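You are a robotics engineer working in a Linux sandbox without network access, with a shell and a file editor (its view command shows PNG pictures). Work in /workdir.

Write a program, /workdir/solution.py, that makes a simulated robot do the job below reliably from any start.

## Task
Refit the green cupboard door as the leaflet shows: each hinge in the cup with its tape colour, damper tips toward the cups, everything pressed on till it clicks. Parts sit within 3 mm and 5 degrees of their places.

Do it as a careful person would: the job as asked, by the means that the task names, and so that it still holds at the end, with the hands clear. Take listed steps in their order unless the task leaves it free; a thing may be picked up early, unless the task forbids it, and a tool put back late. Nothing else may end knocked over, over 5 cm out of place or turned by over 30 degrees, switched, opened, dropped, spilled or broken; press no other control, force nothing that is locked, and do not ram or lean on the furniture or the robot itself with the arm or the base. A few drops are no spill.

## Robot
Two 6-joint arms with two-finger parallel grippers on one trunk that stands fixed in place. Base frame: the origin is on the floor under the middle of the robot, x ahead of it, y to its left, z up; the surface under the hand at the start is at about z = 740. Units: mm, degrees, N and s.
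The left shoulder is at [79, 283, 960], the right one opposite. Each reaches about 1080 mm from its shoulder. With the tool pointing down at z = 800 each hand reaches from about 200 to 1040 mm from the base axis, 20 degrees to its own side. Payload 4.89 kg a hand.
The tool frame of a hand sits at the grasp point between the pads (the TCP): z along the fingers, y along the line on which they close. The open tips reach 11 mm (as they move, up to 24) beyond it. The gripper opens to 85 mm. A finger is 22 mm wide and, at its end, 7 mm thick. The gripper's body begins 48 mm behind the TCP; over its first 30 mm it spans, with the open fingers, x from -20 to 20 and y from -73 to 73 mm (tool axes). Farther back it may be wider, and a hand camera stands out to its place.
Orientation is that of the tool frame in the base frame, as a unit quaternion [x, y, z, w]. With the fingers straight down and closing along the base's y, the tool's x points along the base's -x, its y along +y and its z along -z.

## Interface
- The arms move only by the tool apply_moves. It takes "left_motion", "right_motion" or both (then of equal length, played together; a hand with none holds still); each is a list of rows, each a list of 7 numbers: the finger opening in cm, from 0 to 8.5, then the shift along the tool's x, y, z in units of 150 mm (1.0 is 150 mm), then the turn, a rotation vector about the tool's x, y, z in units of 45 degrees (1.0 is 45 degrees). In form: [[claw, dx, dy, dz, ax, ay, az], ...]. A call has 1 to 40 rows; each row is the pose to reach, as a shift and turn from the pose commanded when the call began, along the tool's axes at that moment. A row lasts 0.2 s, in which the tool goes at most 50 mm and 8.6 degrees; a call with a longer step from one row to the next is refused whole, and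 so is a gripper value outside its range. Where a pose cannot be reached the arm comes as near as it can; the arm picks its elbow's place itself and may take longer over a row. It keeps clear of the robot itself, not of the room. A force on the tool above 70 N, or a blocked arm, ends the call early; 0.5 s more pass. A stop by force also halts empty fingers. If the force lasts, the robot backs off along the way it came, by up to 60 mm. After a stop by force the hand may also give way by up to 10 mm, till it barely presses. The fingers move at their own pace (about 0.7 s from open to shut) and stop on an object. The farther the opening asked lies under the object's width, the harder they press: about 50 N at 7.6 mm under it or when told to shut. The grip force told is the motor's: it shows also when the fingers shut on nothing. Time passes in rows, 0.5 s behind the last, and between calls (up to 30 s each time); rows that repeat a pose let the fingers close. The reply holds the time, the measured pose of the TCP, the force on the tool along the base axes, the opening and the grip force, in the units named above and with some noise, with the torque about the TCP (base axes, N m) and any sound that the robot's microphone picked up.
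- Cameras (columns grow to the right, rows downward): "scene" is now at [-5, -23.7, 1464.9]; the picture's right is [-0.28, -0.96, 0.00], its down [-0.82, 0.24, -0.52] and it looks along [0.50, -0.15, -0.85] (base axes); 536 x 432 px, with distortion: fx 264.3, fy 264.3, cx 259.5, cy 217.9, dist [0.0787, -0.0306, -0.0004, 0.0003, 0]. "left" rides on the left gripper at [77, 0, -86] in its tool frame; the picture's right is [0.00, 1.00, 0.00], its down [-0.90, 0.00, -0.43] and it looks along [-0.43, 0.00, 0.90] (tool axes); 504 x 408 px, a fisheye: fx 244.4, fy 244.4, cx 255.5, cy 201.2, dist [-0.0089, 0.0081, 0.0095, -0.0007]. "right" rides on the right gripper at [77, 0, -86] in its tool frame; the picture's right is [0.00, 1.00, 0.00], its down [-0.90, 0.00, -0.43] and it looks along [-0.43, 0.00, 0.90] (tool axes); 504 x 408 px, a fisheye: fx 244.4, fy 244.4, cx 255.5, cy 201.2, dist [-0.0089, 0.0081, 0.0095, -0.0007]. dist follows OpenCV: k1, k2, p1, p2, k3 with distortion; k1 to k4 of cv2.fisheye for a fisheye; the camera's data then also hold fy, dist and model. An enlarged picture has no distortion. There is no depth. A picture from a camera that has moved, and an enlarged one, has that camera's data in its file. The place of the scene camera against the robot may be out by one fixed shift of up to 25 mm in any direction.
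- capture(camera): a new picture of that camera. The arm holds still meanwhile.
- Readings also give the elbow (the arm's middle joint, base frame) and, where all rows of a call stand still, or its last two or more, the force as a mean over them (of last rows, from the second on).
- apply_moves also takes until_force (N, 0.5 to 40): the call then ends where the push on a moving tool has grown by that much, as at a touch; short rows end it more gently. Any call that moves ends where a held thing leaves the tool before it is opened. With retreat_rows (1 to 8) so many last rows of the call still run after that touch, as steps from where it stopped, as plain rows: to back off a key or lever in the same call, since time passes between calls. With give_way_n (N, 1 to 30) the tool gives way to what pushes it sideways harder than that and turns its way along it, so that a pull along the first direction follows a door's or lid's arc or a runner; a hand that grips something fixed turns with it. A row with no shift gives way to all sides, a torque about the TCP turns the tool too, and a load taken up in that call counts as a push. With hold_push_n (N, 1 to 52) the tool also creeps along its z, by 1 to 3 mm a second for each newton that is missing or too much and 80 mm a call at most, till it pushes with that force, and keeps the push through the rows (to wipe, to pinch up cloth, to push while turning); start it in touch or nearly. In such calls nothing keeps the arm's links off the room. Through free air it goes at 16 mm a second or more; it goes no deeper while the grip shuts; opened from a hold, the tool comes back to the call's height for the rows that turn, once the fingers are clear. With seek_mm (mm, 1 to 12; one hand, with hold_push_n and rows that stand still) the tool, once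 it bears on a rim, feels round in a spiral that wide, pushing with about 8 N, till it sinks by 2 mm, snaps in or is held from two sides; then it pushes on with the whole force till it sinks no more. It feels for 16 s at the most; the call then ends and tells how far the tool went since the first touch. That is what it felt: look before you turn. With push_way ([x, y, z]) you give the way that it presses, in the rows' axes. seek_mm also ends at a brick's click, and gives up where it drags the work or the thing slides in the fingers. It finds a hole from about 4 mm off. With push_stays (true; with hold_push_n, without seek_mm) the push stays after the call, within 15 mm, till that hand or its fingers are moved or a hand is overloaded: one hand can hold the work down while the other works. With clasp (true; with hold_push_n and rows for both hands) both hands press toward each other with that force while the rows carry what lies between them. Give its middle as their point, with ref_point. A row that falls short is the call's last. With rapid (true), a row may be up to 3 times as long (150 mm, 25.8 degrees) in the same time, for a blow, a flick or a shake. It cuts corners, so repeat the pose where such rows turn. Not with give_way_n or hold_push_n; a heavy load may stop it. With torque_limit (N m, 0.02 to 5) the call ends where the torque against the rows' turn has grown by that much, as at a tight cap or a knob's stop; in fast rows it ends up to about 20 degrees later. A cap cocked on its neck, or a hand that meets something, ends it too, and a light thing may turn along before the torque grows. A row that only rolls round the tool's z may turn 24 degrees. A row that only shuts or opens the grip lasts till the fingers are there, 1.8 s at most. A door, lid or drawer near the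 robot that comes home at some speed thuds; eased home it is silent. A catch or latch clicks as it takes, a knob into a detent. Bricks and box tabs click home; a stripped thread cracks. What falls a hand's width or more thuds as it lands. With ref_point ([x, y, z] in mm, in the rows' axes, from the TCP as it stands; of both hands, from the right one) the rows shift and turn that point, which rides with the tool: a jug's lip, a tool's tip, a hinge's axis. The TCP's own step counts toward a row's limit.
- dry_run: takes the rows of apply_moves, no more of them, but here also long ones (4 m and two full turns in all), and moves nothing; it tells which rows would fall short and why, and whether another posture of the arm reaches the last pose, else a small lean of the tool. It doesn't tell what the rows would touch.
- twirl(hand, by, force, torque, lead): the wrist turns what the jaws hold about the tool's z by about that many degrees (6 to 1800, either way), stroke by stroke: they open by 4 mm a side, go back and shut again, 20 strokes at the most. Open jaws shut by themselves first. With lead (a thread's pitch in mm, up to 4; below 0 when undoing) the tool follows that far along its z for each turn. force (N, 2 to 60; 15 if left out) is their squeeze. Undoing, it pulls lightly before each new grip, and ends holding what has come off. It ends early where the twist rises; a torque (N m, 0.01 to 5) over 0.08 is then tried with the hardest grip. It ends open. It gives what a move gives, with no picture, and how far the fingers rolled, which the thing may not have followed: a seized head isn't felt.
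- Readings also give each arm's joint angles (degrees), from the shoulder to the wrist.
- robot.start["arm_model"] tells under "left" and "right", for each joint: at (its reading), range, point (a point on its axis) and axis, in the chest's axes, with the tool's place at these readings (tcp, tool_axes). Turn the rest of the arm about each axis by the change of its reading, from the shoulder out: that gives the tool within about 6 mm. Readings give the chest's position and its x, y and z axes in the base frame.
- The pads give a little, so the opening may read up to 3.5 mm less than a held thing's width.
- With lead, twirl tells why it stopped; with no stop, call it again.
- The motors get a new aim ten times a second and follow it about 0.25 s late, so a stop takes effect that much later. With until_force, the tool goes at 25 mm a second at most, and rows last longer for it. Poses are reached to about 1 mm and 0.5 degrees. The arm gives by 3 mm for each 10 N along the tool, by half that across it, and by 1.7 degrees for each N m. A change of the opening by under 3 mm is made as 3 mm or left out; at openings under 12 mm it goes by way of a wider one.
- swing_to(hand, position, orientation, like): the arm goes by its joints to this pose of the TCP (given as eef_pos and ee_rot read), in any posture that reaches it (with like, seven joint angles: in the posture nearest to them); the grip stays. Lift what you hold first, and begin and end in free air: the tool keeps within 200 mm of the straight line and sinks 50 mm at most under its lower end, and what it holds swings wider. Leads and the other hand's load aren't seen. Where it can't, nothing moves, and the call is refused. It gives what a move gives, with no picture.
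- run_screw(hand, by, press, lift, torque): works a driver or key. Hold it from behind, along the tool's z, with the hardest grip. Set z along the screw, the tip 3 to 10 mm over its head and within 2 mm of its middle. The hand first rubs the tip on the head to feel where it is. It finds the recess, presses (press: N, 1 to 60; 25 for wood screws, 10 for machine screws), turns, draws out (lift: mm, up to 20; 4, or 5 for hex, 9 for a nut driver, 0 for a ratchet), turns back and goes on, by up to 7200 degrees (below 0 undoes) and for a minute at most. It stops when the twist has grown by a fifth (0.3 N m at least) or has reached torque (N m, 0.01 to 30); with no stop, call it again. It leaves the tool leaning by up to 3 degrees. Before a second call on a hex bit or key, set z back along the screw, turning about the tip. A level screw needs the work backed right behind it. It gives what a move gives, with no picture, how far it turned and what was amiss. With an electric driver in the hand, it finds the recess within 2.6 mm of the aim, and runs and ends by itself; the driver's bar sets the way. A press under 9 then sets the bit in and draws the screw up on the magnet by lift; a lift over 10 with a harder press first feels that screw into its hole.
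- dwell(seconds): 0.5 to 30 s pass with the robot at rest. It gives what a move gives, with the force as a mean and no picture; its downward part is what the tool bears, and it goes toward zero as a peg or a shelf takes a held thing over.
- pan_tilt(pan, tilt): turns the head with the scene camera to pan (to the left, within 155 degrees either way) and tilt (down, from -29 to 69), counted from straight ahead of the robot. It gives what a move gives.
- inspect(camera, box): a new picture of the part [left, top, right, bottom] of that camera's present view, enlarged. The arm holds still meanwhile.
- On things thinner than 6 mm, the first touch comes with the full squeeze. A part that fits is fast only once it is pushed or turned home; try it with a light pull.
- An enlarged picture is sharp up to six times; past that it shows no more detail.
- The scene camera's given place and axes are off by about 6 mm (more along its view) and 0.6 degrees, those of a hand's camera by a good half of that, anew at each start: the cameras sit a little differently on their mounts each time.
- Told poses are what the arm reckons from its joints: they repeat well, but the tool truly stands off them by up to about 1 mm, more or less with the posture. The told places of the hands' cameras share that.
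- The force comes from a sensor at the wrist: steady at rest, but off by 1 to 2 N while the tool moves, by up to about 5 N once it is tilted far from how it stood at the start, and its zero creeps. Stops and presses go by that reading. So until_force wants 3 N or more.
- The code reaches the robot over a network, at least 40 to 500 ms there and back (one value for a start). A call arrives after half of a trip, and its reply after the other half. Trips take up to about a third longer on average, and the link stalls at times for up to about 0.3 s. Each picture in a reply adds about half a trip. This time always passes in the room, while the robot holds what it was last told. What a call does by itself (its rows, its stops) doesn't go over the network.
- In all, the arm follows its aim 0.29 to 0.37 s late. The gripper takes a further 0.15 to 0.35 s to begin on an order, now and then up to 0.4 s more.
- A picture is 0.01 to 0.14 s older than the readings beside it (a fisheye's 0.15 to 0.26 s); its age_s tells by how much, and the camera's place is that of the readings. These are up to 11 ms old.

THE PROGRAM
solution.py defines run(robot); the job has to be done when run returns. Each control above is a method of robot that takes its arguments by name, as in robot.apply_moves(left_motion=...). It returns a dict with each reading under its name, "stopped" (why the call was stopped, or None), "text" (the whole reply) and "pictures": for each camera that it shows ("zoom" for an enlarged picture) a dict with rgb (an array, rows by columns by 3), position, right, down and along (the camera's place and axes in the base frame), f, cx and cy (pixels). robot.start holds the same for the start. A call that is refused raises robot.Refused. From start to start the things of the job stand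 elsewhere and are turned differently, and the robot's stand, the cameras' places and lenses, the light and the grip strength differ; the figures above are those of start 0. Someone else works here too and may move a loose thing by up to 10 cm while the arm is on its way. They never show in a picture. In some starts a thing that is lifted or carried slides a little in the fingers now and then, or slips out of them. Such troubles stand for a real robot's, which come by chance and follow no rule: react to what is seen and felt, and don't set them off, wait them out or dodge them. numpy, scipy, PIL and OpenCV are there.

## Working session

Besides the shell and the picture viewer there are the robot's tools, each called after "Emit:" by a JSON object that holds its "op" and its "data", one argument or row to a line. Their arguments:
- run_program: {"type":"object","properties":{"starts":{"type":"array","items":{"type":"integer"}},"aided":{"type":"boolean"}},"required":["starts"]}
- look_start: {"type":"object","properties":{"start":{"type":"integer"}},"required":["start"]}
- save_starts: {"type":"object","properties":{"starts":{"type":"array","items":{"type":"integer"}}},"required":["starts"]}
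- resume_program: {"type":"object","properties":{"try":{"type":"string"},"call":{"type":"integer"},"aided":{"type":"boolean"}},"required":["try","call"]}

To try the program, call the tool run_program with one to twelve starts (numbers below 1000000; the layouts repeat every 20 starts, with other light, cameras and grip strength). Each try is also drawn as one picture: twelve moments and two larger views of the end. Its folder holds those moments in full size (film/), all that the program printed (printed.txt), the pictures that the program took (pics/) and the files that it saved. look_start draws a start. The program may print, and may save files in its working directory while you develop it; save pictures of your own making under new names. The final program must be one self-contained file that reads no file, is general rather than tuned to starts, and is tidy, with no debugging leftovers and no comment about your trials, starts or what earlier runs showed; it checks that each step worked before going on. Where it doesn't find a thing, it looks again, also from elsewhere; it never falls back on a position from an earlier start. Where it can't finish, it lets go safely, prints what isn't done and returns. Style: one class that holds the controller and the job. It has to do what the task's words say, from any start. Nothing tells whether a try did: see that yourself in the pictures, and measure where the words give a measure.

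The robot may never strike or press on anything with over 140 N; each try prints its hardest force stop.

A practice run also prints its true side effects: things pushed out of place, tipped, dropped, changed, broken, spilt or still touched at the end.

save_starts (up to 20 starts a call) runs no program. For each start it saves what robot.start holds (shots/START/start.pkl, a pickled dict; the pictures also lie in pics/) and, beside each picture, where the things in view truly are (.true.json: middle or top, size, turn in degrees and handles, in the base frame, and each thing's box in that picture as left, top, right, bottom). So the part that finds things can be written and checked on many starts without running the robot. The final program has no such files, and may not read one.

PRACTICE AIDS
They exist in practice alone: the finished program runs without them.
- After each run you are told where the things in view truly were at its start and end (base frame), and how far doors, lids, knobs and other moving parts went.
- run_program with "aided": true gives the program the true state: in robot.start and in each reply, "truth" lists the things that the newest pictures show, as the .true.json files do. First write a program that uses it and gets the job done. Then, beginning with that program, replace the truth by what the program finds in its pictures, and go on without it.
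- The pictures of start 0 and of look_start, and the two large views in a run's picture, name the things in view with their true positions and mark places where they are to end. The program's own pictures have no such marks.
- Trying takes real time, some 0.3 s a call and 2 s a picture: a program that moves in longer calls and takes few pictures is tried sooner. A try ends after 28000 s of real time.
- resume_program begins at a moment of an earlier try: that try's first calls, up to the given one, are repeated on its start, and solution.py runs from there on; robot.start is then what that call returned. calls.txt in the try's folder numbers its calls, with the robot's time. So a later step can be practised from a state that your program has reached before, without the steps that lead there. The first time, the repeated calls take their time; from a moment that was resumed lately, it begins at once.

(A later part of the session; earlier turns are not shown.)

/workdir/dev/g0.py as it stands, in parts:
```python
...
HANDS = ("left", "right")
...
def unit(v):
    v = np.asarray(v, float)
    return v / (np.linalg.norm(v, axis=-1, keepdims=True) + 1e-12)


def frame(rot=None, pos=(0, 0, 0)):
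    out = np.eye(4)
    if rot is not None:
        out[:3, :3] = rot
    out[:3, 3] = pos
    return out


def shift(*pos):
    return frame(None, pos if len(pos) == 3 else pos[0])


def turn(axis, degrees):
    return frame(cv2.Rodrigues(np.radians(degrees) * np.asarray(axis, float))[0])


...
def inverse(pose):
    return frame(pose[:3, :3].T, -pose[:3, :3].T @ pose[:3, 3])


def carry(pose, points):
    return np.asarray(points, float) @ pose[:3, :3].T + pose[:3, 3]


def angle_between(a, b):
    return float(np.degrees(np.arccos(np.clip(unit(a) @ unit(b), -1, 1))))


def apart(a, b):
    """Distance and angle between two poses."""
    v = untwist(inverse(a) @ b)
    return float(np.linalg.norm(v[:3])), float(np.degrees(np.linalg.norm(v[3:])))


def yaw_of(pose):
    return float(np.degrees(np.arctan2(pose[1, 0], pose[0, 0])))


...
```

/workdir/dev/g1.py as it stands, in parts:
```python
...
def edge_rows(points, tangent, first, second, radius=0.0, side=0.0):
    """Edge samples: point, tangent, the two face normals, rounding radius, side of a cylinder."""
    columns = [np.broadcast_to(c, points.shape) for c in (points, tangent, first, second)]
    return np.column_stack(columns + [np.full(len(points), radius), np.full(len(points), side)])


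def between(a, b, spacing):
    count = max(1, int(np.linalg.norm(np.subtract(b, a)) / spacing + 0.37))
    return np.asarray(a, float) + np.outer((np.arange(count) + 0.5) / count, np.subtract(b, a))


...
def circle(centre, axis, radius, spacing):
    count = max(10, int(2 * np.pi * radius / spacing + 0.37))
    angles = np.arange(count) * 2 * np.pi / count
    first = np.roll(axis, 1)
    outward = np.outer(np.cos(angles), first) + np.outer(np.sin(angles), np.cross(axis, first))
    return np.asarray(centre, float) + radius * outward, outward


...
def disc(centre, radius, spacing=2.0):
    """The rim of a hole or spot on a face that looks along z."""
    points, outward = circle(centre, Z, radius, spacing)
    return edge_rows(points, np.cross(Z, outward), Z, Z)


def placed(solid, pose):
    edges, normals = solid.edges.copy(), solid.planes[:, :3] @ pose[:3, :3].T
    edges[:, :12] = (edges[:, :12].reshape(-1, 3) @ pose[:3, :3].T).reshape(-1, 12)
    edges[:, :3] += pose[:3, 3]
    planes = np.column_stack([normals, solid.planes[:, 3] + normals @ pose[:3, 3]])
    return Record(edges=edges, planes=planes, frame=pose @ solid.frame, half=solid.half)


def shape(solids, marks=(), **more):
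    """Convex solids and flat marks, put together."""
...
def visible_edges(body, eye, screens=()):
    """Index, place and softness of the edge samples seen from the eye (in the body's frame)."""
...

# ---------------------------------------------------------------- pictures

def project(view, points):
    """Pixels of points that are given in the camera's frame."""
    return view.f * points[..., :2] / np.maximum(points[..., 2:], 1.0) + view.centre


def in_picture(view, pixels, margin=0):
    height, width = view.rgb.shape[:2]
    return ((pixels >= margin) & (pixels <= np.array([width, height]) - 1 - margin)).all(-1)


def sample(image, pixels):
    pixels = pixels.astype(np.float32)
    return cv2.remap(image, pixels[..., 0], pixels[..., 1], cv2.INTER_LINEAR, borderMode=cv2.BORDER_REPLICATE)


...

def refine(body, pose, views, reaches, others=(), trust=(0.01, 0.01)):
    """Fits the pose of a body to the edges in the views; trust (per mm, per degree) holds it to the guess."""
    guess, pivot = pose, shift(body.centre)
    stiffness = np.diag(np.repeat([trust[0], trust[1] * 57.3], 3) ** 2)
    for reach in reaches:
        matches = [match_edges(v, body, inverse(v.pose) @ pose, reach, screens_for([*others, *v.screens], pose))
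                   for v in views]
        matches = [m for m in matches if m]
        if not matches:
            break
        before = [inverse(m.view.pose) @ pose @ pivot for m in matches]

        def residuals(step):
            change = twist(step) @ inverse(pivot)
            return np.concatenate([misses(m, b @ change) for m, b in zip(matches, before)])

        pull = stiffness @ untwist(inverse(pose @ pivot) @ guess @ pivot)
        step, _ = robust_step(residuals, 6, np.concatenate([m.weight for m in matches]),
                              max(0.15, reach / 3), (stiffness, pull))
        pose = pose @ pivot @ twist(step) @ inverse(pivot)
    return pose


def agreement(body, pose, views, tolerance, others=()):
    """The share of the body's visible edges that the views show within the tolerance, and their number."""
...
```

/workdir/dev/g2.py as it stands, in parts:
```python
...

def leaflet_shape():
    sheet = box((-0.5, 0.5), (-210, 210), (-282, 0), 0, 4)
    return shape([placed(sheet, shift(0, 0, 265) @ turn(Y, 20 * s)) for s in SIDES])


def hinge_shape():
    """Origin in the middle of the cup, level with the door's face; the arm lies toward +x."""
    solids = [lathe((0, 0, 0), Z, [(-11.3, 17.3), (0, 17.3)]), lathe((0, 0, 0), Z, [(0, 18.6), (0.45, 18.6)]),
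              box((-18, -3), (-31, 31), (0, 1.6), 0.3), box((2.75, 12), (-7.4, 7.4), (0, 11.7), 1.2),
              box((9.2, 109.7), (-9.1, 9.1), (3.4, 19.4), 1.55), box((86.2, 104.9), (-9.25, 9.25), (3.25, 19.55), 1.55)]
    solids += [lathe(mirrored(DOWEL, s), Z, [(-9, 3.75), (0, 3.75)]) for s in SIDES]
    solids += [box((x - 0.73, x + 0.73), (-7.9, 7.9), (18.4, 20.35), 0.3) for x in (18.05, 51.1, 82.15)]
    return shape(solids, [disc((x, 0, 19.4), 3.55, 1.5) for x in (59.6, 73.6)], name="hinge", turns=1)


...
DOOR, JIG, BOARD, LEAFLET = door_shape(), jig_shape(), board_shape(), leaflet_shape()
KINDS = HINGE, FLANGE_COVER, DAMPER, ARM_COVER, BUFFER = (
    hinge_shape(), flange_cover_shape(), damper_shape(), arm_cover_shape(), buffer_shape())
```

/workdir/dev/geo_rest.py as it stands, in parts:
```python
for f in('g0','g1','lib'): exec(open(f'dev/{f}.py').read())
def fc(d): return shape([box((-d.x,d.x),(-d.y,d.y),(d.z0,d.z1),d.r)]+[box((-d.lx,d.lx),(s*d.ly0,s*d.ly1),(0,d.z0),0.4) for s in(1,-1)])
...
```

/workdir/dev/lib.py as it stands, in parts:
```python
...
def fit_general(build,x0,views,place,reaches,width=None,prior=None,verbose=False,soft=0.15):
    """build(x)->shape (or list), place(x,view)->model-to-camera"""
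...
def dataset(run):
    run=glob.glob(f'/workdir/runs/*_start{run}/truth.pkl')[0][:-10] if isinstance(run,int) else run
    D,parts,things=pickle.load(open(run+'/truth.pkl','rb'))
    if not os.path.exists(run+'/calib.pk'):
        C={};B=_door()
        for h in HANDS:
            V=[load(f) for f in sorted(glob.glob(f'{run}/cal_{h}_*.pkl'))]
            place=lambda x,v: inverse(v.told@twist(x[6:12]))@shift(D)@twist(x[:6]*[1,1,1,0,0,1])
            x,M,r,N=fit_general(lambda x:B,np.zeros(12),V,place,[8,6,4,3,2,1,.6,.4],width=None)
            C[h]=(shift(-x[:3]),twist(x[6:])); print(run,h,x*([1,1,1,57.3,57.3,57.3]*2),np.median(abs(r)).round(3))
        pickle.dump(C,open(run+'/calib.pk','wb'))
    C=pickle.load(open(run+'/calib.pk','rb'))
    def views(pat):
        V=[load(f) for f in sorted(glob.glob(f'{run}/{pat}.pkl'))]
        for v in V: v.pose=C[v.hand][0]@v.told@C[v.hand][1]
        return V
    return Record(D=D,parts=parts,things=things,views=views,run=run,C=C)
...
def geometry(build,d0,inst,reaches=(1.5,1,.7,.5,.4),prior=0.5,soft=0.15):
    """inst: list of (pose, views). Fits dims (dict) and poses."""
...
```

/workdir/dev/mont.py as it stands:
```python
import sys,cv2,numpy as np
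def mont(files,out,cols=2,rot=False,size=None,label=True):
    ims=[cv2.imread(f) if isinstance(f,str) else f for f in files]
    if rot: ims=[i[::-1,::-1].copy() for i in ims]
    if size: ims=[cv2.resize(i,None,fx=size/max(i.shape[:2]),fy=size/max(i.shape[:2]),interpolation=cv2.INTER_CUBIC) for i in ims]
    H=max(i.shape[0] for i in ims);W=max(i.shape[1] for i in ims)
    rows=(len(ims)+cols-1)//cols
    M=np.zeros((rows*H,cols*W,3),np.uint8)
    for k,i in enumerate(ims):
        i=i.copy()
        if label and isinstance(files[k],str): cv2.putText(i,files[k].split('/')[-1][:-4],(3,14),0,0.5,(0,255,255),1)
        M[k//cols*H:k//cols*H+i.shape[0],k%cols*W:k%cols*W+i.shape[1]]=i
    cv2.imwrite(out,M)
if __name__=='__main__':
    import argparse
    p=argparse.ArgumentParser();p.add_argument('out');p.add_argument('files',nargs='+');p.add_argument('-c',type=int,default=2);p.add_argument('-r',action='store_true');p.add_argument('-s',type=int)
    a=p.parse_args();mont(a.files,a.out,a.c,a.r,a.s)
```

View /tmp/a.png

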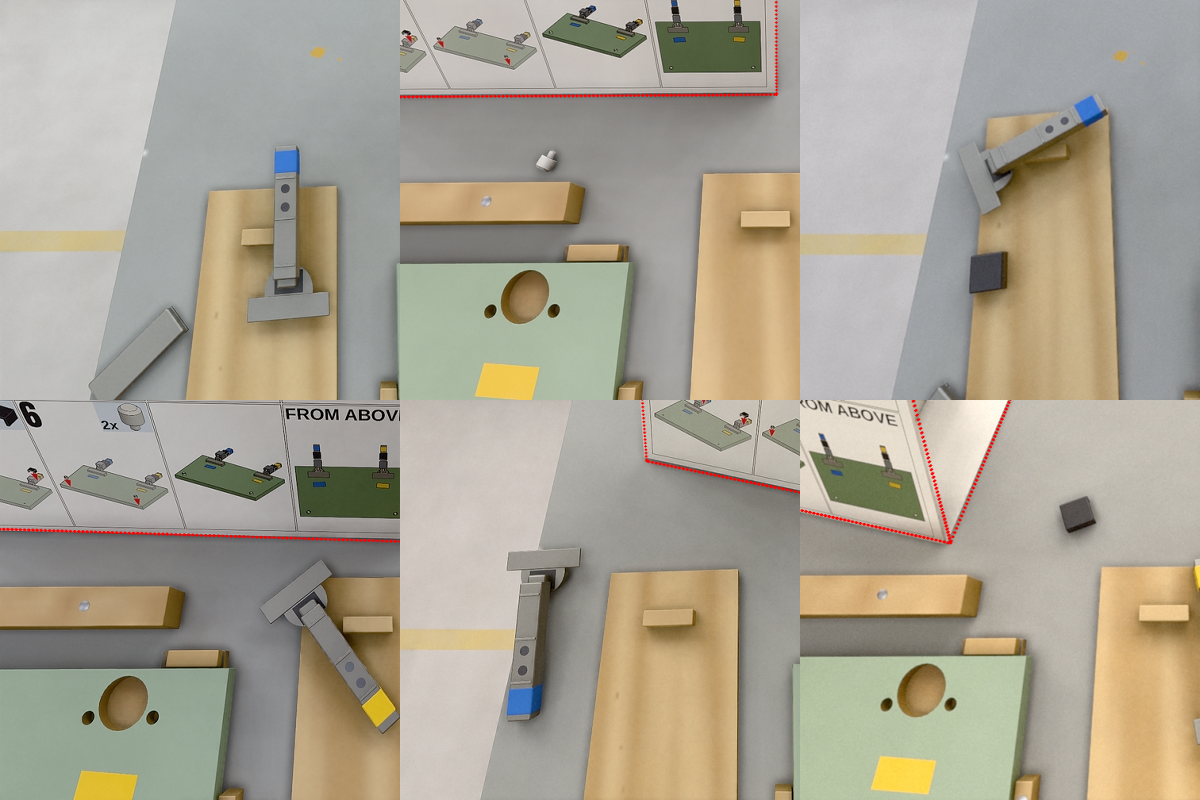

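View /tmp/b.png

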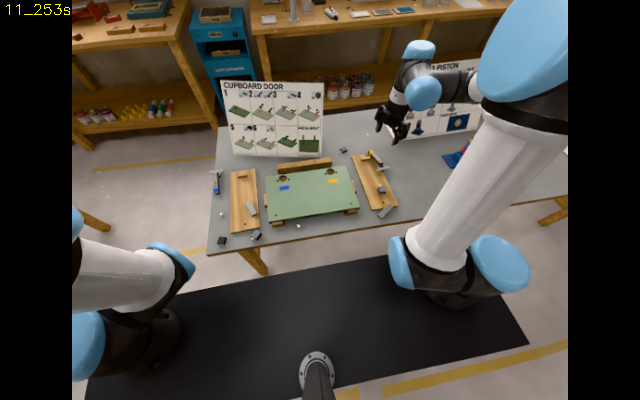

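```bash
cd /workdir; python3 - <<'E'
s=open('dev/g2.py').read()
a=s.index("def leaflet_shape"); b=s.index("def hinge_shape")
s=s[:a]+'''def leaflet_shape():
    """Origin in the middle of the front foot; the sheet leans back toward +x."""
    return shape([placed(box((0, 1), (-210, 210), (0, 300), 0, 4), turn(Y, 28)),
                  box((0, 193), (-210, 210), (0, 1), 0, 4)])


'''+s[b:]
open('dev/g2.py','w').write(s)
E
cat > dev/g3.py <<'E'


# ---------------------------------------------------------------- finding things

BINS, NEUTRAL, TEMPLATE_POINTS = 8, 0.38, 60


def tint(rgb):
    rgb = np.asarray(rgb, np.float32) + 12
    return rgb / rgb.mean(-1, keepdims=True)


def is_coloured(view, pixels):
    return np.linalg.norm(tint(sample(view.smooth, pixels[None])[0]) - view.grey, axis=1) > 0.2


def pixels_of(view, points):
    return project(view, carry(inverse(view.pose), points))


def on_level(view, pixels, height):
    """Where the rays through the pixels meet a level plane."""
    rays = np.column_stack([(pixels - view.centre) / view.f, np.ones(len(pixels))]) @ view.pose[:3, :3].T
    return view.pose[:3, 3] + rays * ((height - view.pose[2, 3]) / np.minimum(rays[:, 2:], -0.05))


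def picture_edges(view):
    """Pixels, directions and strengths of the edges in a picture."""
    image = view.smooth.astype(np.float32)
    slopes = np.stack([cv2.Sobel(image, cv2.CV_32F, k, 1 - k) for k in (1, 0)], -1)
    channel = (slopes ** 2).sum(-1).argmax(-1)
    slope = np.take_along_axis(slopes, channel[..., None, None], 2)[:, :, 0] / (image.mean(2)[..., None] + 45) / 5
    contrast = np.linalg.norm(slope, axis=2)
    least = max(0.018, 3.5 * np.median(contrast))
    across, down = np.moveaxis((slope * 4000).astype(np.int16), 2, 0).copy()
    rows, columns = np.nonzero(cv2.Canny(across, down, 4000 * least, 7000 * least, L2gradient=True))
    contrast = contrast[rows, columns]
    return (np.column_stack([columns, rows]).astype(float), unit(slope[rows, columns, ::-1] * [1, -1]),
            contrast ** 2 / (contrast ** 2 + 0.025 ** 2))


def sift_edges(view, things, only_grey=True):
    """Keeps the edges that no known thing accounts for, and marks where the view is blind."""
    pixels, tangent, strength = view.edges
    blind, known = np.zeros((2, *view.rgb.shape[:2]), np.uint8)
    for body, pose in [*things, *view.screens]:
        to_camera = inverse(view.pose) @ pose
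        corners = carry(to_camera, body.corners).reshape(-1, 8, 3)
        scale = view.f / max(np.linalg.norm(corners, axis=2).min(), 60)
        width = int(2.6 * scale + 1)
        if body is DOOR or body is JIG or body is BOARD:
            index, points, _ = visible_edges(body, inverse(to_camera)[:3, 3])
            ends = points[:, None] + np.array([-2.4, 2.4])[:, None] * body.edges[index, None, 3:6]
            cv2.polylines(known, np.int32(project(view, carry(to_camera, ends)).clip(-9e3, 9e3)), False, 1, width)
            continue
        for solid in corners[corners[:, :, 2].max(1) > 1]:
            hull = cv2.convexHull(np.int32(project(view, solid).clip(-2e4, 2e4)))
            cv2.fillConvexPoly(blind, hull, 1)
            cv2.polylines(blind, [hull], True, 1, width)
    at = tuple(pixels.T[::-1].astype(int))
    keep = blind[at] == 0
    if only_grey and len(pixels):
        normal = 3 * tangent[:, ::-1] * [1, -1]
        keep &= ~(is_coloured(view, pixels + normal) & is_coloured(view, pixels - normal))
    view.loose, view.shared, view.blind = keep & (known[at] == 0), keep & (known[at] > 0), blind


def level_grid(corner, size, cell):
    steps = np.stack(np.meshgrid(np.arange(size[0]), np.arange(size[1]), [0], indexing="ij"), -1)[:, :, 0]
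    return corner + cell * steps


def direction_bins(tangent):
    return np.rint(np.arctan2(tangent[..., 1], tangent[..., 0]) * BINS / np.pi).astype(int) % BINS


def edge_map(view, corner, size, cell):
    """Edge strength by direction on a level grid, and which of its cells the view shows."""
    pixels, tangent, strength = view.edges
    points = on_level(view, pixels, corner[2])
    bins = direction_bins(on_level(view, pixels + tangent, corner[2]) - points)
    cells = np.rint((points - corner)[:, :2] / cell).astype(int)
    keep = ((cells >= 0) & (cells < size)).all(1)
    strength = strength * view.loose + NEUTRAL * view.shared
    out = np.zeros((BINS, *size), np.float32)
    np.maximum.at(out, (bins[keep], *cells[keep].T), strength[keep])
    grid = pixels_of(view, level_grid(corner, size, cell))
    return out, in_picture(view, grid, 2) & (sample(view.blind, grid) == 0)


def spread(strength):
    strength = np.maximum(strength, 0.65 * np.maximum(np.roll(strength, 1, 0), np.roll(strength, -1, 0)))
    return np.maximum(strength, 0.7 * ndimage.maximum_filter(strength, (1, 3, 3)))


def find_outline(outline, views, corner, extent, yaws, cell=4.0):
    """The best pose, within an area, of an outline (edge samples) that lies flat at the corner's height."""
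    rim = int(np.linalg.norm(outline[:, :2], axis=1).max() / cell) + 2
    size = (np.asarray(extent) / cell).astype(int)
    maps = [edge_map(v, corner - [rim * cell, rim * cell, 0], size + 2 * rim, cell) for v in views]
    support = sum((spread(strength) - NEUTRAL) * seen for strength, seen in maps)
    support /= np.maximum(sum(seen.astype(np.float32) for _, seen in maps), 1)
    best = -np.inf, None
    for yaw in yaws:
        rot = turn(Z, yaw)
        cells = np.rint(carry(rot, outline[:, :3])[:, :2] / cell).astype(int) + rim
        score = sum(support[k, i:i + size[0], j:j + size[1]]
                    for k, (i, j) in zip(direction_bins(carry(rot, outline[:, 3:6])), cells)) / len(outline)
        if score.max() > best[0]:
            best = score.max(), shift(corner + cell * np.r_[np.unravel_index(score.argmax(), size), 0]) @ rot
    return best


def loose_spots(views, corner, extent, cell=4.0):
    """Places where edges of several directions crowd that nothing accounts for, the strongest first."""
    size = (np.asarray(extent) / cell).astype(int)
    angles = 2j * np.pi * np.arange(BINS) / BINS
    total, count = np.zeros((2, *size))
    for view in views:
        strength, seen = edge_map(view, corner, size, cell)
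        strength = ndimage.gaussian_filter(strength * (strength > NEUTRAL + 0.01), (0, 8 / cell, 8 / cell))
        total += seen * np.sqrt(np.maximum(strength.sum(0) - np.abs(np.tensordot(np.exp(angles), strength, 1)), 0))
        count += seen
    crowd = (total / np.maximum(count, 1.3)) ** 2
    peaks = np.argwhere((crowd == ndimage.maximum_filter(crowd, 7)) & (crowd > 0.06))
    return [corner + cell * np.r_[p, 0] for p in peaks[np.argsort(-crowd[tuple(peaks.T)])]]


def sphere(count):
    height = 1 - (2 * np.arange(count) + 1) / count
    angle = np.arange(count) * np.pi * (3 - np.sqrt(5))
    return np.column_stack([np.sqrt(1 - height ** 2) * np.array([np.cos(angle), np.sin(angle)]).T, height])


def tipped(a, b):
    """The least rotation that takes the direction a to b."""
    axis = np.cross(a, b)
    return turn(unit(axis) if np.linalg.norm(axis) > 1e-6 else unit(np.cross(a, [0.6, 0.8, 0])), angle_between(a, b))


def prepare_search(body):
    """Lists the ways in which a part can lie, and its outline from every side."""
    ups = np.vstack([np.eye(3), -np.eye(3), sphere(130)])
    if body.turns == 0:
        ups = np.array([turn(Y, a)[:3, 2] for a in range(0, 181, 15)])
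    elif body.turns == 2:
        ups = ups[ups[:, 0] + 0.01 * ups[:, 1] >= 0]
    ups = ups[np.abs(ups) @ (body.size > 65) < 0.5]
    body.cell = float(np.clip(body.size.max() / 30, 1.5, 3.5))
    yaws = np.linspace(0, 360, int(np.pi * np.linalg.norm(body.size[:2]) / body.cell / 2.2), endpoint=False)
    body.lies = np.array([(turn(Z, yaw) @ tipped(up, Z))[:3, :3] for up in ups for yaw in yaws])
    body.sights, body.outlines, body.lengths = sphere(200), [], []
    for sight in body.sights:
        index, points, _ = visible_edges(body, body.centre + 300 * sight)
        length = np.cumsum(np.linalg.norm(np.cross(body.edges[index, 3:6], sight), axis=1))
        chosen = np.searchsorted(length, length[-1] * (np.arange(TEMPLATE_POINTS) + 0.5) / TEMPLATE_POINTS)
        body.outlines.append(np.stack([points[chosen] - body.centre, body.edges[index[chosen], 3:6]]))
        body.lengths.append(length[-1])
    body.outlines, body.lengths = np.array(body.outlines), np.array(body.lengths)


def template_scores(body, view, centre, steps):
    """The support for each way the part can lie, at each cell of a level window round the centre."""
    rim = int(0.75 * np.linalg.norm(body.size) / body.cell) + 1
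    width, reach = 2 * steps + 1, rim + steps
    strength, seen = edge_map(view, centre - reach * body.cell * (X + Y), (2 * reach + 1,) * 2, body.cell)
    support = np.rint(4 * np.where(seen, spread(strength), NEUTRAL)).astype(np.uint8)
    windows = np.lib.stride_tricks.sliding_window_view(support, (width, width), (1, 2)).reshape(-1, width ** 2)
    eye = view.pose[:3, 3] - centre
    sight = np.argmax(eye @ body.lies @ body.sights.T, axis=1)
    points, tangent = np.moveaxis(body.outlines[sight] @ body.lies.transpose(0, 2, 1)[:, None], 1, 0)
    flat, ahead = (eye + (p - eye) * eye[2] / (eye[2] - p[..., 2:]) for p in (points, points + tangent))
    cells = np.clip(np.rint(flat[..., :2] / body.cell).astype(int) + rim, 0, 2 * rim)
    rows = np.ravel_multi_index((direction_bins(ahead - flat), cells[..., 0], cells[..., 1]),
                                (BINS, 2 * rim + 1, 2 * rim + 1))
    scores = np.zeros((len(rows), width ** 2), np.uint8)
    for column in rows.T:
        scores += windows[column]
    return scores.reshape(-1, width, width), body.lengths[sight]


def same_pose(body, a, b, distance, angle):
    if np.linalg.norm(carry(a, body.centre) - carry(b, body.centre)) > distance:
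        return False
    if body.turns == 0:
        return angle_between(a[:3, 2], b[:3, 2]) < angle
    return any(apart(a @ turn(Z, 180 * k), b)[1] < angle for k in range(body.turns))


def guess_poses(body, views, spot, radius, floors, count):
    """The likeliest poses of a part whose middle is near the spot and that lies on one of the floors."""
    centre = np.r_[spot[:2], np.mean(floors) + 12]
    steps = int((radius + 7) / body.cell) + 1
    maps = [template_scores(body, v, centre, steps) for v in views]
    worth = lambda scores, lengths: (scores / (4.0 * TEMPLATE_POINTS) - NEUTRAL) * lengths
    hope = sum(worth(scores.max((1, 2)), lengths) for scores, lengths in maps)
    cells, found = np.arange(-steps, steps + 1), []
    for k in np.argsort(-hope)[:120]:
        depth = -((body.corners - body.centre) @ body.lies[k, 2]).min()
        rises = np.arange(min(floors) - 3, max(floors) + 2, 3.0) + depth - centre[2]
        total = 0
        for view, (scores, lengths) in zip(views, maps):
            eye = view.pose[:3, 3] - centre
            i, j = (np.clip(np.rint(e + (cells - e) * eye[2] / (eye[2] - rises[:, None])).astype(int) + steps,
                            0, 2 * steps) for e in eye[:2] / body.cell)
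            total = total + worth(scores[k][i[:, :, None], j[:, None]], lengths[k])
        level, i, j = np.unravel_index(total.argmax(), total.shape)
        middle = centre + [cells[i] * body.cell, cells[j] * body.cell, rises[level]]
        found.append((total.max() / len(views), frame(body.lies[k], middle) @ shift(-body.centre)))
    best = []
    for score, pose in sorted(found, key=lambda f: -f[0]):
        if len(best) < count and not any(same_pose(body, pose, other, 6, 22) for _, other in best):
            best.append((score, pose))
    return best
E
cat > /tmp/v.py <<'E'
for f in('g0','g1','g2','g3','lib'): exec(open(f'dev/{f}.py').read())
t=time.time()
for b in KINDS: prepare_search(b); print(b.name,len(b.lies),b.cell,round(time.time()-t,1))
out=[]
for s in(20,21,22,25):
  d=dataset(s); V=d.views('sur_*'); t=time.time()
  for h in HANDS:
    g=np.median(np.concatenate([tint(v.rgb[::8,::8]).reshape(-1,3) for v in V if v.hand==h]),axis=0)
    for v in V:
        if v.hand==h: v.grey=g; v.edges=picture_edges(v)
  known=[(DOOR,shift(d.D)),(JIG,shift(d.D))]
  for body,outline,corner,extent,yaws in [(BOARD,BOARD.edges[(BOARD.edges[:,2]==10)&(BOARD.owner==0)][::3],[-100,150,-21],[260,280],np.arange(-40,40,1.5)),(BOARD,BOARD.edges[(BOARD.edges[:,2]==10)&(BOARD.owner==0)][::3],[-100,-430,-21],[260,280],np.arange(-40,40,1.5))]+[(LEAFLET,edge_rows(between((0,-210,0),(0,210,0),6),Y,Z,Z),[180,y,-31],[170,w],np.arange(-30,30,1.)) for y,w in((-280,560),(-850,350))]:
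    for v in V: sift_edges(v,known,False)
    sc,P=find_outline(outline,V,d.D+corner,extent,yaws)
    if body is BOARD: P=P@shift(0,0,-10)
    P2=refine(body,P,V,(4,3,2,1),trust=(.1,.3)); known.append((body,P2))
    print(round(sc,2),P[:3,3]-d.D,yaw_of(P),P2[:3,3]-d.D,deg(P2)[3:],agreement(body,P2,V,1)[0].round(2))
  for v in V: sift_edges(v,known)
  S=loose_spots(V,d.D+[-230,-560,-19],[560,1040]); print(s,len(S),time.time()-t)
  im=np.zeros((560,1040,3),np.uint8)
  for v in V:
    p=on_level(v,v.edges[0],d.D[2]-19)-d.D-[-230,-560,0]; p=np.rint(p[:,:2]).astype(int); k=((p>=0)&(p<[560,1040])).all(1)
    im[tuple(p[k&v.shared].T)]=(90,40,0); im[tuple(p[k&v.loose].T)]=v.edges[2][k&v.loose][:,None]*255
  for i,q in enumerate(S): q=q-d.D-[-230,-560,0]; cv2.putText(im,str(i),(int(q[1]),int(q[0])),0,.5,(0,255,255),1); cv2.circle(im,(int(q[1]),int(q[0])),3,(0,0,255),-1)
  out.append(im)
mont(out,'/tmp/a.png',2,size=950)
E
python3 /tmp/v.py
```

```text
Traceback (most recent call last):
  File "/tmp/v.py", line 3, in <module>
    for b in KINDS: prepare_search(b); print(b.name,len(b.lies),b.cell,round(time.time()-t,1))
                    ~~~~~~~~~~~~~~^^^
  File "<string>", line 143, in prepare_search
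  File "<string>", line 132, in sphere
ValueError: operands could not be broadcast together with shapes (130,) (130,2) 
```

View /tmp/a.png

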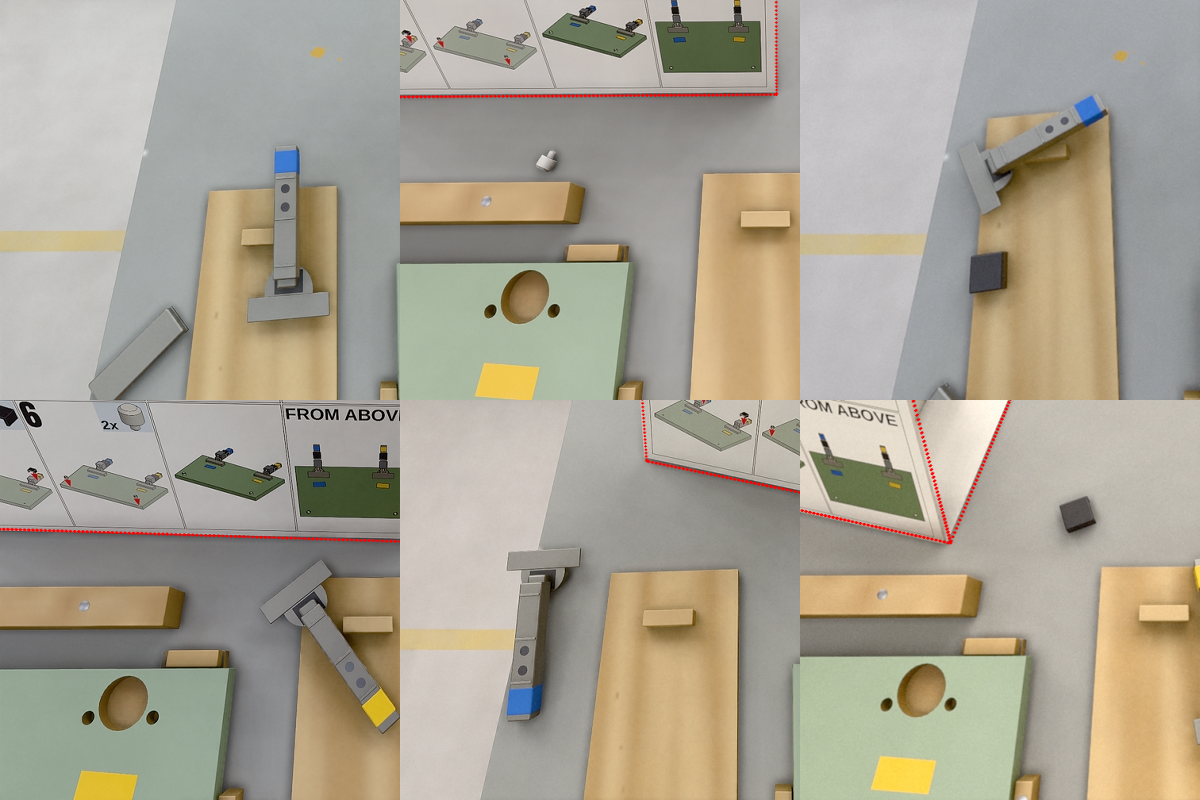

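```bash
cd /workdir; python3 - <<'E'
s=open('dev/g3.py').read()
s=s.replace("return np.column_stack([np.sqrt(1 - height ** 2) * np.array([np.cos(angle), np.sin(angle)]).T, height])","radius = np.sqrt(1 - height ** 2)\n    return np.column_stack([radius * np.cos(angle), radius * np.sin(angle), height])")
open('dev/g3.py','w').write(s)
s=open('dev/g1.py').read()
s=s.replace("others=(), trust=(0.01, 0.01)):","others=(), trust=FREE):").replace("stiffness = np.diag(np.repeat([trust[0], trust[1] * 57.3], 3) ** 2)","stiffness = np.diag((np.array(trust) * np.repeat([1, 57.3], 3)) ** 2)")
s=s.replace("# ---------------------------------------------------------------- pictures\n","# ---------------------------------------------------------------- pictures\n\nFREE = (0.01,) * 6\nLYING_FLAT = (0.05, 0.05, 20, 100, 100, 0.1)\n\n")
open('dev/g1.py','w').write(s)
s=open('dev/lib.py').read()
s=s.replace("            C[h]=(shift(-x[:3])","            V+=[v for v in map(load,sorted(glob.glob(f'{run}/sur_*.pkl'))) if v.hand==h]\n            x,M,r,N=fit_general(lambda x:B,x,V,place,[6,6,4,4,3,2],width=2); x,M,r,N=fit_general(lambda x:B,x,V,place,[2,1.5,1,1,.6])\n            C[h]=(shift(-x[:3])")
open('dev/lib.py','w').write(s)
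E
rm runs/007_*/calib.pk; sed -i 's/trust=(.1,.3)/trust=LYING_FLAT/' /tmp/v.py; python3 /tmp/v.py 2>&1 | grep -v '^/workdir' && cp /tmp/a.png /tmp/c.png
```

```text
hinge 4060 3.5 0.6
flange cover 1665 2.3333333333333335 0.7
damper 6120 1.5 1.2
arm cover 2380 1.5 1.5
buffer 234 1.5 1.5
0.5 [ 20. 278. -31.] 2.0 [ 18.62 279.63 -30.98] [-0.   -0.    2.13] 0.86
0.52 [  28. -286.  -31.] 0.5 [  30.52 -285.24  -31.04] [-0.   0.   0.1] 0.86
0.61 [260. -84. -31.] 0.0 [258.59 -85.01 -31.  ] [-0.    0.    0.03] 0.82
0.28 [ 240. -674.  -31.] 0.0 [ 240.41 -677.07  -31.  ] [-0.   -0.    0.12] 0.7
20 61 1.8050627708435059
0.51 [ 32. 286. -31.] 0.5 [ 30.18 285.19 -31.  ] [-0.   -0.    0.17] 0.67
0.55 [  28. -286.  -31.] 0.5 [  29.9  -285.41  -31.  ] [-0.   0.   0.1] 0.83
0.58 [272. -32. -31.] 11.0 [271.52 -32.66 -31.  ] [-0.   0.  11.2] 0.53
0.27 [ 240. -674.  -31.] 0.0 [ 238.45 -677.82  -31.  ] [ 0.    0.   -0.09] 0.66
21 52 1.697829246520996
0.46 [ 92. 302. -31.] 5.0 [ 90.7  302.13 -30.98] [-0.    0.    5.76] 0.74
0.51 [  28. -286.  -31.] 0.5 [  30.   -285.03  -31.01] [-0.   -0.    0.03] 0.88
0.58 [ 220. -124.  -31.] -1.0 [ 221.41 -120.37  -31.  ] [ 0.   -0.   -1.51] 0.81
0.27 [ 240. -674.  -31.] 0.0 [ 238.7  -677.31  -31.  ] [ 0.    0.   -0.09] 0.69
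22 59 1.6231887340545654
0.55 [ 32. 274. -31.] 2.0 [ 32.   275.63 -31.  ] [-0.   -0.    2.09] 0.8
0.52 [  32. -286.  -31.] 0.5 [  30.26 -285.12  -30.97] [-0.    0.    0.05] 0.86
0.57 [248. 120. -31.] -12.0 [247.88 119.11 -30.99] [ -0.     0.   -12.29] 0.79
0.27 [ 240. -678.  -31.] 0.0 [ 239.6  -681.04  -31.  ] [-0.    0.    0.04] 0.83
25 63 1.6286406517028809
```

View /tmp/c.png

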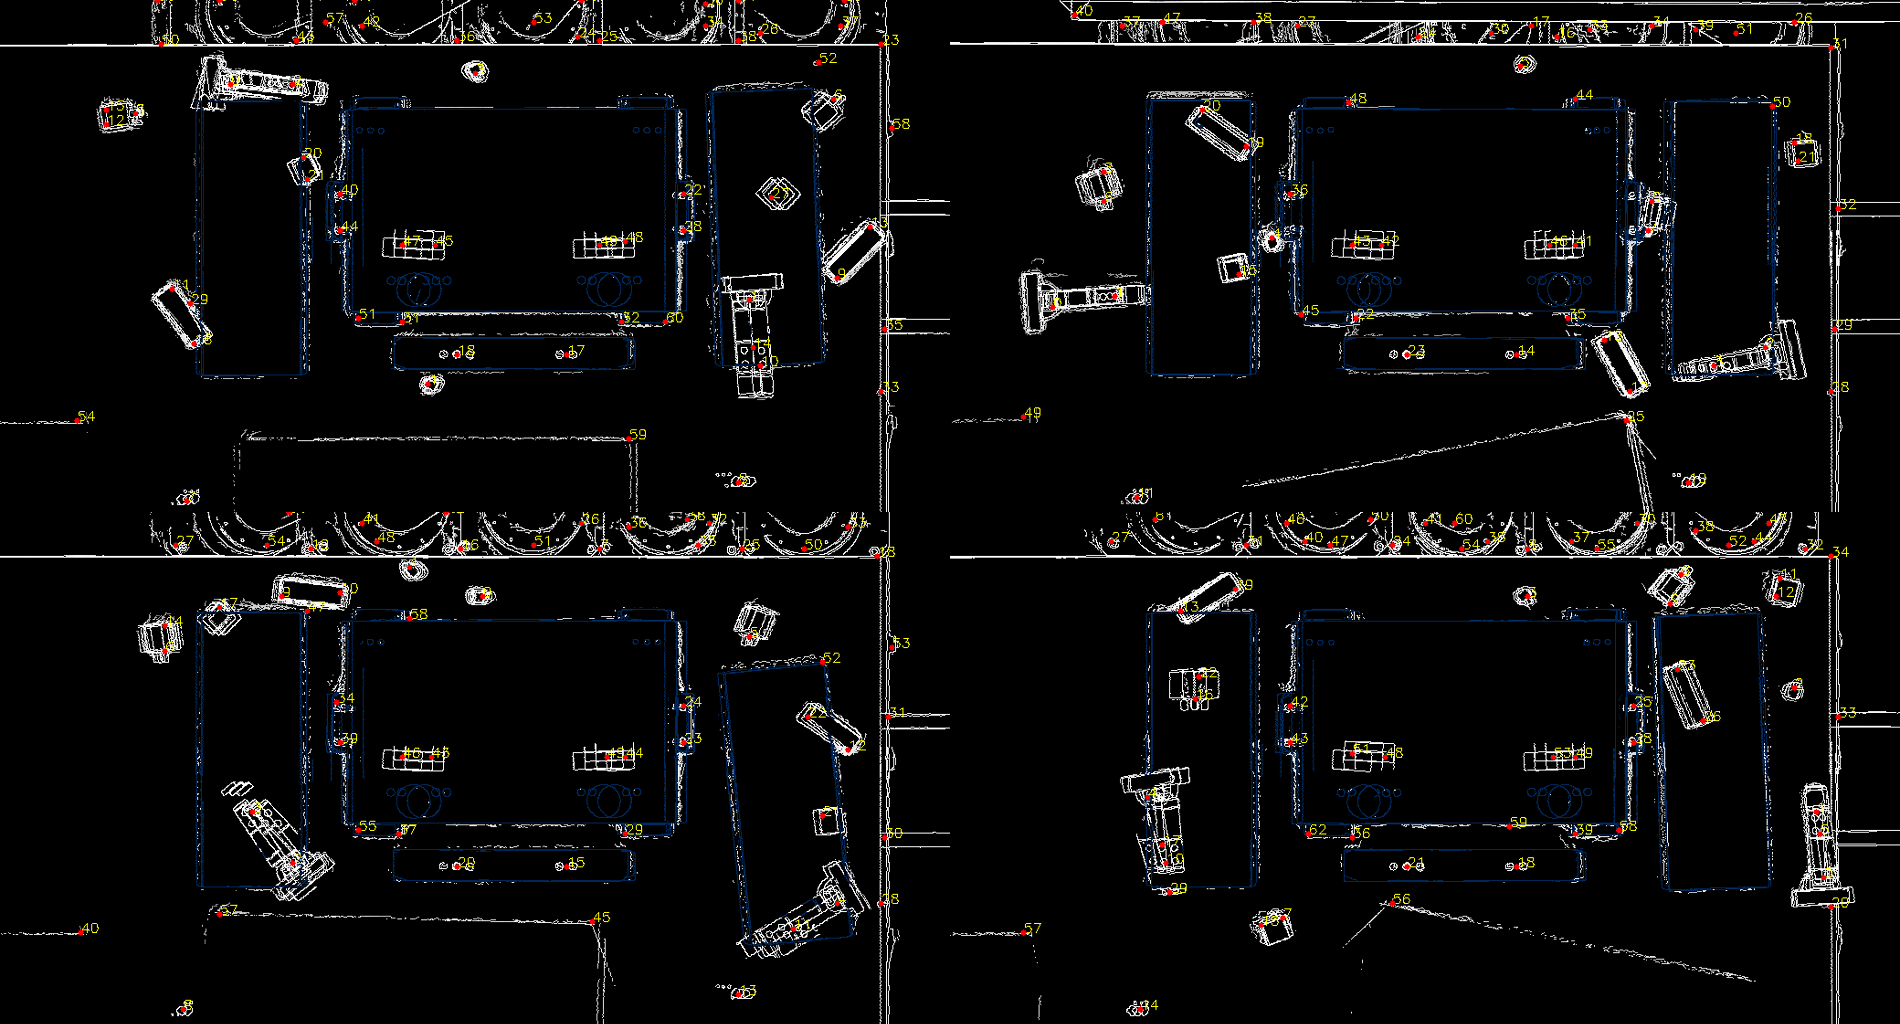

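```bash
cd /workdir; cat > /tmp/v.py <<'E'
for f in('g0','g1','g2','g3','lib'): exec(open(f'dev/{f}.py').read())
def jig(d):
    S=[box((d.r0,d.r1),(-d.ry,d.ry),(-31,d.rz),1,5)]; M=[]
    for a in(1,-1):
        S+=[box((-d.sx,d.sx),(a*d.s0,a*d.s1),(-31,d.sz),1,3)]; M+=[disc((d.ax,a*d.ay,d.rz+.3),d.ar,1.5)]
        for b in(1,-1): S+=[box((b*d.c0,b*d.c1),(a*d.cy0,a*d.cy1),(-19,d.cz),1,3),box((b*80,b*d.p1),(a*d.py0,a*d.py1),(-31,-19),1,3)]; M+=[disc((b*d.bx,a*d.by,d.sz+.3),d.br,1.5)]
    return shape(S+[box((-110,110),(-180,180),(-19,0),0,6)],M)
inst=[(shift(dataset(s).D),dataset(s).views('sur_*')+dataset(s).views('cal_*')) for s in(20,22)]
geometry(jig,dict(r0=140,r1=170,ry=125,rz=4,sx=30,s0=181,s1=193,sz=-7,c0=111,c1=123,cy0=128,cy1=169,cz=-7.5,p1=123,py0=122,py1=172,ax=155,ay=62,ar=4,bx=19,by=187,br=4),inst,(3,2,1.5,1,.7),prior=.05)
E
python3 /tmp/v.py
cat >> dev/g3.py <<'E'


def coloured_share(body, pose, views):
    """How much of what the views show within the body's outline is coloured, as wood is."""
    corners = carry(pose, body.corners).reshape(-1, 8, 3)
    bulky = body.halves.prod(1) > 0.2 * body.halves.prod(1).max()
    inside = (0.6 * corners + 0.4 * corners.mean(1, keepdims=True))[bulky].reshape(-1, 3)
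    return float(np.mean([is_coloured(v, pixels_of(v, inside)).mean() for v in views]))


def judge(body, pose, views, others, tolerance):
    """A sighting: the share of the body's edges that are there, and how much edge length that explains."""
    share, count = agreement(body, pose, views, tolerance, others)
    share -= 0.5 * max(0.0, coloured_share(body, pose, views) - 0.4)
    return Record(body=body, pose=pose, share=share, worth=(share - NEUTRAL) * count / len(views))


def identify(spot, radius, kinds, views, others, floors, tolerance):
    """Sightings of parts at the spot, the best first."""
    guesses = []
    for body in kinds:
        guesses += [(score, body, pose) for score, pose in
                    guess_poses(body, views, spot, radius + body.size.max() / 2, floors, 5)]
    guesses.sort(key=lambda g: -g[0])
    sightings = []
    for score, body, pose in guesses[:12]:
        if score > 0.35 * guesses[0][0]:
            pose = refine(body, pose, views, (3.5, 2.5, 1.8, 1.2, 0.9), others)
            sightings.append(judge(body, pose, views, others, tolerance)); sightings[-1].g=score
    return sorted(sightings, key=lambda s: -s.worth)
E
cat > /tmp/v2.py <<'E'
for f in('g0','g1','g2','g3','lib'): exec(open(f'dev/{f}.py').read())
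for b in KINDS: prepare_search(b)
def setup(s):
  d=dataset(s); V=d.views('sur_*'); d.grey={}
  for h in HANDS:
    g=d.grey[h]=np.median(np.concatenate([tint(v.rgb[::8,::8]).reshape(-1,3) for v in V if v.hand==h]),axis=0)
    for v in V:
        if v.hand==h: v.grey=g; v.edges=picture_edges(v)
  known=[(DOOR,shift(d.D)),(JIG,shift(d.D))]
  for body,outline,corner,extent,yaws in [(BOARD,BOARD.edges[(BOARD.edges[:,2]==10)&(BOARD.owner==0)][::3],[-100,150,-21],[260,280],np.arange(-40,40,1.5)),(BOARD,BOARD.edges[(BOARD.edges[:,2]==10)&(BOARD.owner==0)][::3],[-100,-430,-21],[260,280],np.arange(-40,40,1.5))]+[(LEAFLET,edge_rows(between((0,-210,0),(0,210,0),6),Y,Z,Z),[180,y,-31],[170,w],np.arange(-30,30,1.)) for y,w in((-280,560),(-850,350))]:
    for v in V: sift_edges(v,known,False)
    sc,P=find_outline(outline,V,d.D+corner,extent,yaws)
    if body is BOARD: P=P@shift(0,0,-10)
    known.append((body,refine(body,P,V,(4,3,2,1),trust=LYING_FLAT)))
  for v in V: sift_edges(v,known)
  return d,V,known
def truthof(d,s):
    c=carry(s.pose,s.body.centre); p=min(d.parts,key=lambda p:np.linalg.norm(p['centre']-c))
    return '%s e=%.1f tilt %d/%d'%(p['name'],np.linalg.norm(p['centre']-c),p['tilt'],angle_between(s.pose[:3,2],Z))
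if __name__=='__main__':
 for s in map(int,sys.argv[1:]):
  d,V,known=setup(s); found=[]; t0=time.time()
  for i,q in enumerate(loose_spots(V,d.D+[-230,-560,-19],[560,1040])[:32]):
    if any((np.abs(carry(inverse(f.pose),q)-f.body.centre)<f.body.size/2+8).all() for f in found): continue
    W=[v for v in V if in_picture(v,pixels_of(v,q),15)]; t=time.time()
    if not W: continue
    near=[(b,p) for b,p in known if b is not LEAFLET]
    S=identify(q,0,[b for b in KINDS if b is not HINGE or sum(f.body is b for f in found)<2],W,near,[740,750],.5)
    if not S: print(i,'none'); continue
    rivals=[x for x in S if x.body is not S[0].body or not same_pose(x.body,x.pose,S[0].pose,4,15)]
    print(i,len(W),'%s g%.0f sh %.2f w %.1f'%(S[0].body.name,S[0].g,S[0].share,S[0].worth),truthof(d,S[0]),'|',['%s %.2f %.1f'%(x.body.name,x.share,x.worth) for x in rivals[:1]],'%.1fs'%(time.time()-t))
    if S[0].share>.5:
        found.append(S[0]); known.append((S[0].body,S[0].pose))
        for v in V: sift_edges(v,known)
  print(s,time.time()-t0)
E
python3 /tmp/v2.py 20 & python3 /tmp/v2.py 21 > /tmp/o; wait; cat /tmp/o
```

```text
r0=139.89(0.01), r1=169.98(0.01), ry=124.96(0.02), rz=3.99(0.05), sx=30.02(0.01), s0=181.34(0.02), s1=193.11(0.01), sz=-7.63(0.02), c0=111.23(0.01), c1=122.95(0.01), cy0=128.04(0.02), cy1=167.99(0.02), cz=-7.77(0.03), p1=123.25(0.01), py0=119.96(0.02), py1=172.68(0.04), ax=154.92(0.02), ay=59.98(0.02), ar=3.83(0.01), bx=18.20(0.02), by=187.16(0.02), br=3.69(0.01) med 0.126
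0 4 hinge g157 sh 0.46 w 27.7 yellow taped hinge e=1.6 tilt 23/24 | ['flange cover 0.53 20.7'] 3.0s
1 2 hinge g194 sh 0.73 w 132.7 blue taped hinge e=1.1 tilt 0/0 | ['hinge 0.30 -29.8'] 1.5s
2 3 flange cover g65 sh 0.47 w 14.5 yellow taped hinge e=7.8 tilt 23/157 | ['flange cover 0.43 8.1'] 2.7s
3 4 buffer g26 sh 0.61 w 20.3 door buffer e=0.4 tilt 90/86 | ['flange cover 0.31 -7.5'] 3.4s
4 3 buffer g27 sh 0.72 w 26.1 door buffer e=0.6 tilt 90/89 | ['buffer 0.45 5.5'] 2.1s
5 2 damper g61 sh 0.51 w 17.9 hinge damper e=1.5 tilt 0/3 | ['arm cover 0.54 15.4'] 1.6s
6 2 damper g53 sh 0.63 w 35.0 hinge damper e=0.7 tilt 25/24 | ['arm cover 0.50 11.9'] 1.8s
7 3 hinge g51 sh 0.06 w -5.2 flange cover e=263.9 tilt 9/24 | ['hinge 0.10 -31.2'] 2.0s
8 3 hinge g49 sh 0.19 w -3.7 blue taped hinge e=234.1 tilt 0/51 | ['hinge 0.06 -4.5'] 2.5s
9 2 flange cover g76 sh 0.73 w 38.2 flange cover e=2.2 tilt 0/16 | ['flange cover 0.57 22.8'] 1.5s
11 2 flange cover g72 sh 0.60 w 27.7 flange cover e=3.5 tilt 9/12 | ['flange cover 0.53 23.0'] 1.8s
17 2 flange cover g8 sh 0.38 w -0.0 blue taped hinge e=180.1 tilt 0/29 | ['flange cover 0.28 -11.5'] 1.4s
18 3 flange cover g14 sh 0.31 w -8.2 door buffer e=71.7 tilt 90/20 | ['flange cover 0.29 -10.2'] 2.5s
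19 2 flange cover g43 sh 0.44 w 8.0 door buffer e=135.9 tilt 90/1 | ['flange cover 0.40 2.2'] 1.7s
20 3 hinge g144 sh 0.34 w -16.0 yellow taped hinge e=7.5 tilt 23/20 | ['hinge 0.33 -16.6'] 2.1s
21 3 arm cover g30 sh 0.80 w 39.9 arm cover e=0.6 tilt 25/25 | ['arm cover 0.57 17.2'] 2.1s
22 4 hinge g42 sh 0.40 w 2.6 arm cover e=103.4 tilt 0/90 | ['hinge 0.31 -7.0'] 2.9s
23 2 flange cover g33 sh 0.52 w 17.2 hinge damper e=72.2 tilt 25/77 | ['hinge 0.33 -7.3'] 1.7s
24 2 arm cover g27 sh 0.41 w 2.7 door buffer e=128.3 tilt 90/26 | ['arm cover 0.40 1.8'] 1.5s
25 2 arm cover g26 sh 0.42 w 4.0 door buffer e=135.0 tilt 90/55 | ['arm cover 0.39 0.7'] 1.1s
26 2 arm cover g27 sh 0.45 w 7.8 hinge damper e=116.8 tilt 25/49 | ['flange cover 0.38 0.6'] 1.1s
27 3 arm cover g36 sh 0.74 w 35.9 arm cover e=0.1 tilt 0/0 | ['arm cover 0.49 10.5'] 2.1s
28 4 hinge g56 sh 0.00 w -0.0 blue taped hinge e=154.5 tilt 0/12 | ['hinge 0.00 -0.0'] 2.3s
30 3 flange cover g37 sh 0.48 w 6.6 hinge damper e=203.8 tilt 25/150 | ['flange cover 0.47 6.2'] 2.3s
31 2 flange cover g31 sh 0.42 w 5.3 door buffer e=69.9 tilt 90/12 | ['hinge 0.39 1.6'] 1.3s
20 51.397205114364624
0 2 hinge g233 sh 0.73 w 135.1 yellow taped hinge e=1.5 tilt 9/8 | ['hinge 0.44 24.4'] 1.4s
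2 2 hinge g190 sh 0.71 w 127.3 blue taped hinge e=1.4 tilt 9/10 | ['hinge 0.41 13.3'] 1.6s
4 6 buffer g19 sh 0.43 w 4.4 door buffer e=0.7 tilt 90/94 | ['buffer 0.37 -0.5'] 3.6s
5 2 flange cover g55 sh 0.54 w 20.3 door buffer e=53.1 tilt 90/19 | ['buffer 0.56 15.6'] 1.4s
6 3 damper g58 sh 0.59 w 30.4 hinge damper e=1.6 tilt 0/1 | ['damper 0.50 17.8'] 1.8s
7 4 damper g45 sh 0.61 w 30.5 hinge damper e=1.7 tilt 90/93 | ['damper 0.49 15.3'] 2.0s
10 3 flange cover g22 sh 0.23 w -16.0 flange cover e=165.1 tilt 0/95 | ['flange cover 0.20 -17.8'] 1.5s
11 3 flange cover g15 sh 0.00 w -0.0 yellow taped hinge e=264.6 tilt 9/69 | ['flange cover 0.01 -2.4'] 1.5s
12 4 flange cover g75 sh 0.62 w 25.6 flange cover e=0.9 tilt 0/4 | ['flange cover 0.57 23.4'] 2.0s
14 2 flange cover g4 sh 0.47 w 5.5 flange cover e=81.2 tilt 0/9 | ['buffer -0.21 -0.0'] 1.1s
15 2 arm cover g42 sh 0.86 w 42.3 arm cover e=0.3 tilt 0/6 | ['arm cover 0.69 23.9'] 1.2s
16 2 damper g23 sh 0.82 w 25.8 door buffer e=74.3 tilt 90/35 | ['flange cover 0.56 22.3'] 1.3s
17 2 damper g34 sh 0.63 w 21.3 door buffer e=37.6 tilt 90/17 | ['arm cover 0.62 19.0'] 1.2s
18 2 arm cover g52 sh 0.66 w 27.6 arm cover e=2.2 tilt 0/5 | ['arm cover 0.61 22.6'] 1.3s
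19 3 flange cover g73 sh 0.51 w 16.2 flange cover e=1.1 tilt 0/0 | ['flange cover 0.48 15.2'] 1.5s
22 2 arm cover g9 sh 0.44 w 5.4 door buffer e=137.4 tilt 90/23 | ['arm cover 0.38 -0.0'] 1.2s
23 4 flange cover g3 sh 0.44 w 6.2 door buffer e=155.8 tilt 90/8 | ['flange cover 0.38 0.1'] 1.8s
24 4 flange cover g43 sh 0.48 w 11.9 door buffer e=146.5 tilt 90/23 | ['flange cover 0.47 10.0'] 2.2s
25 3 arm cover g23 sh 0.26 w -14.0 flange cover e=74.0 tilt 0/104 | ['flange cover 0.28 -14.4'] 1.8s
26 2 arm cover g27 sh 0.48 w 8.6 arm cover e=129.2 tilt 0/19 | ['flange cover 0.43 6.4'] 1.3s
27 2 flange cover g49 sh 0.59 w 26.1 flange cover e=125.3 tilt 0/20 | ['flange cover 0.46 11.3'] 1.0s
28 2 flange cover g12 sh 0.46 w 10.2 blue taped hinge e=123.0 tilt 9/25 | ['flange cover 0.43 6.5'] 0.9s
29 2 flange cover g37 sh 0.44 w 4.4 blue taped hinge e=149.8 tilt 9/27 | ['flange cover 0.37 -1.1'] 1.2s
30 2 arm cover g25 sh 0.63 w 18.3 door buffer e=50.2 tilt 90/17 | ['flange cover 0.47 11.7'] 1.3s
31 2 arm cover g32 sh 0.43 w 5.2 arm cover e=130.3 tilt 0/15 | ['flange cover 0.39 1.1'] 1.3s
21 40.05131554603577
```

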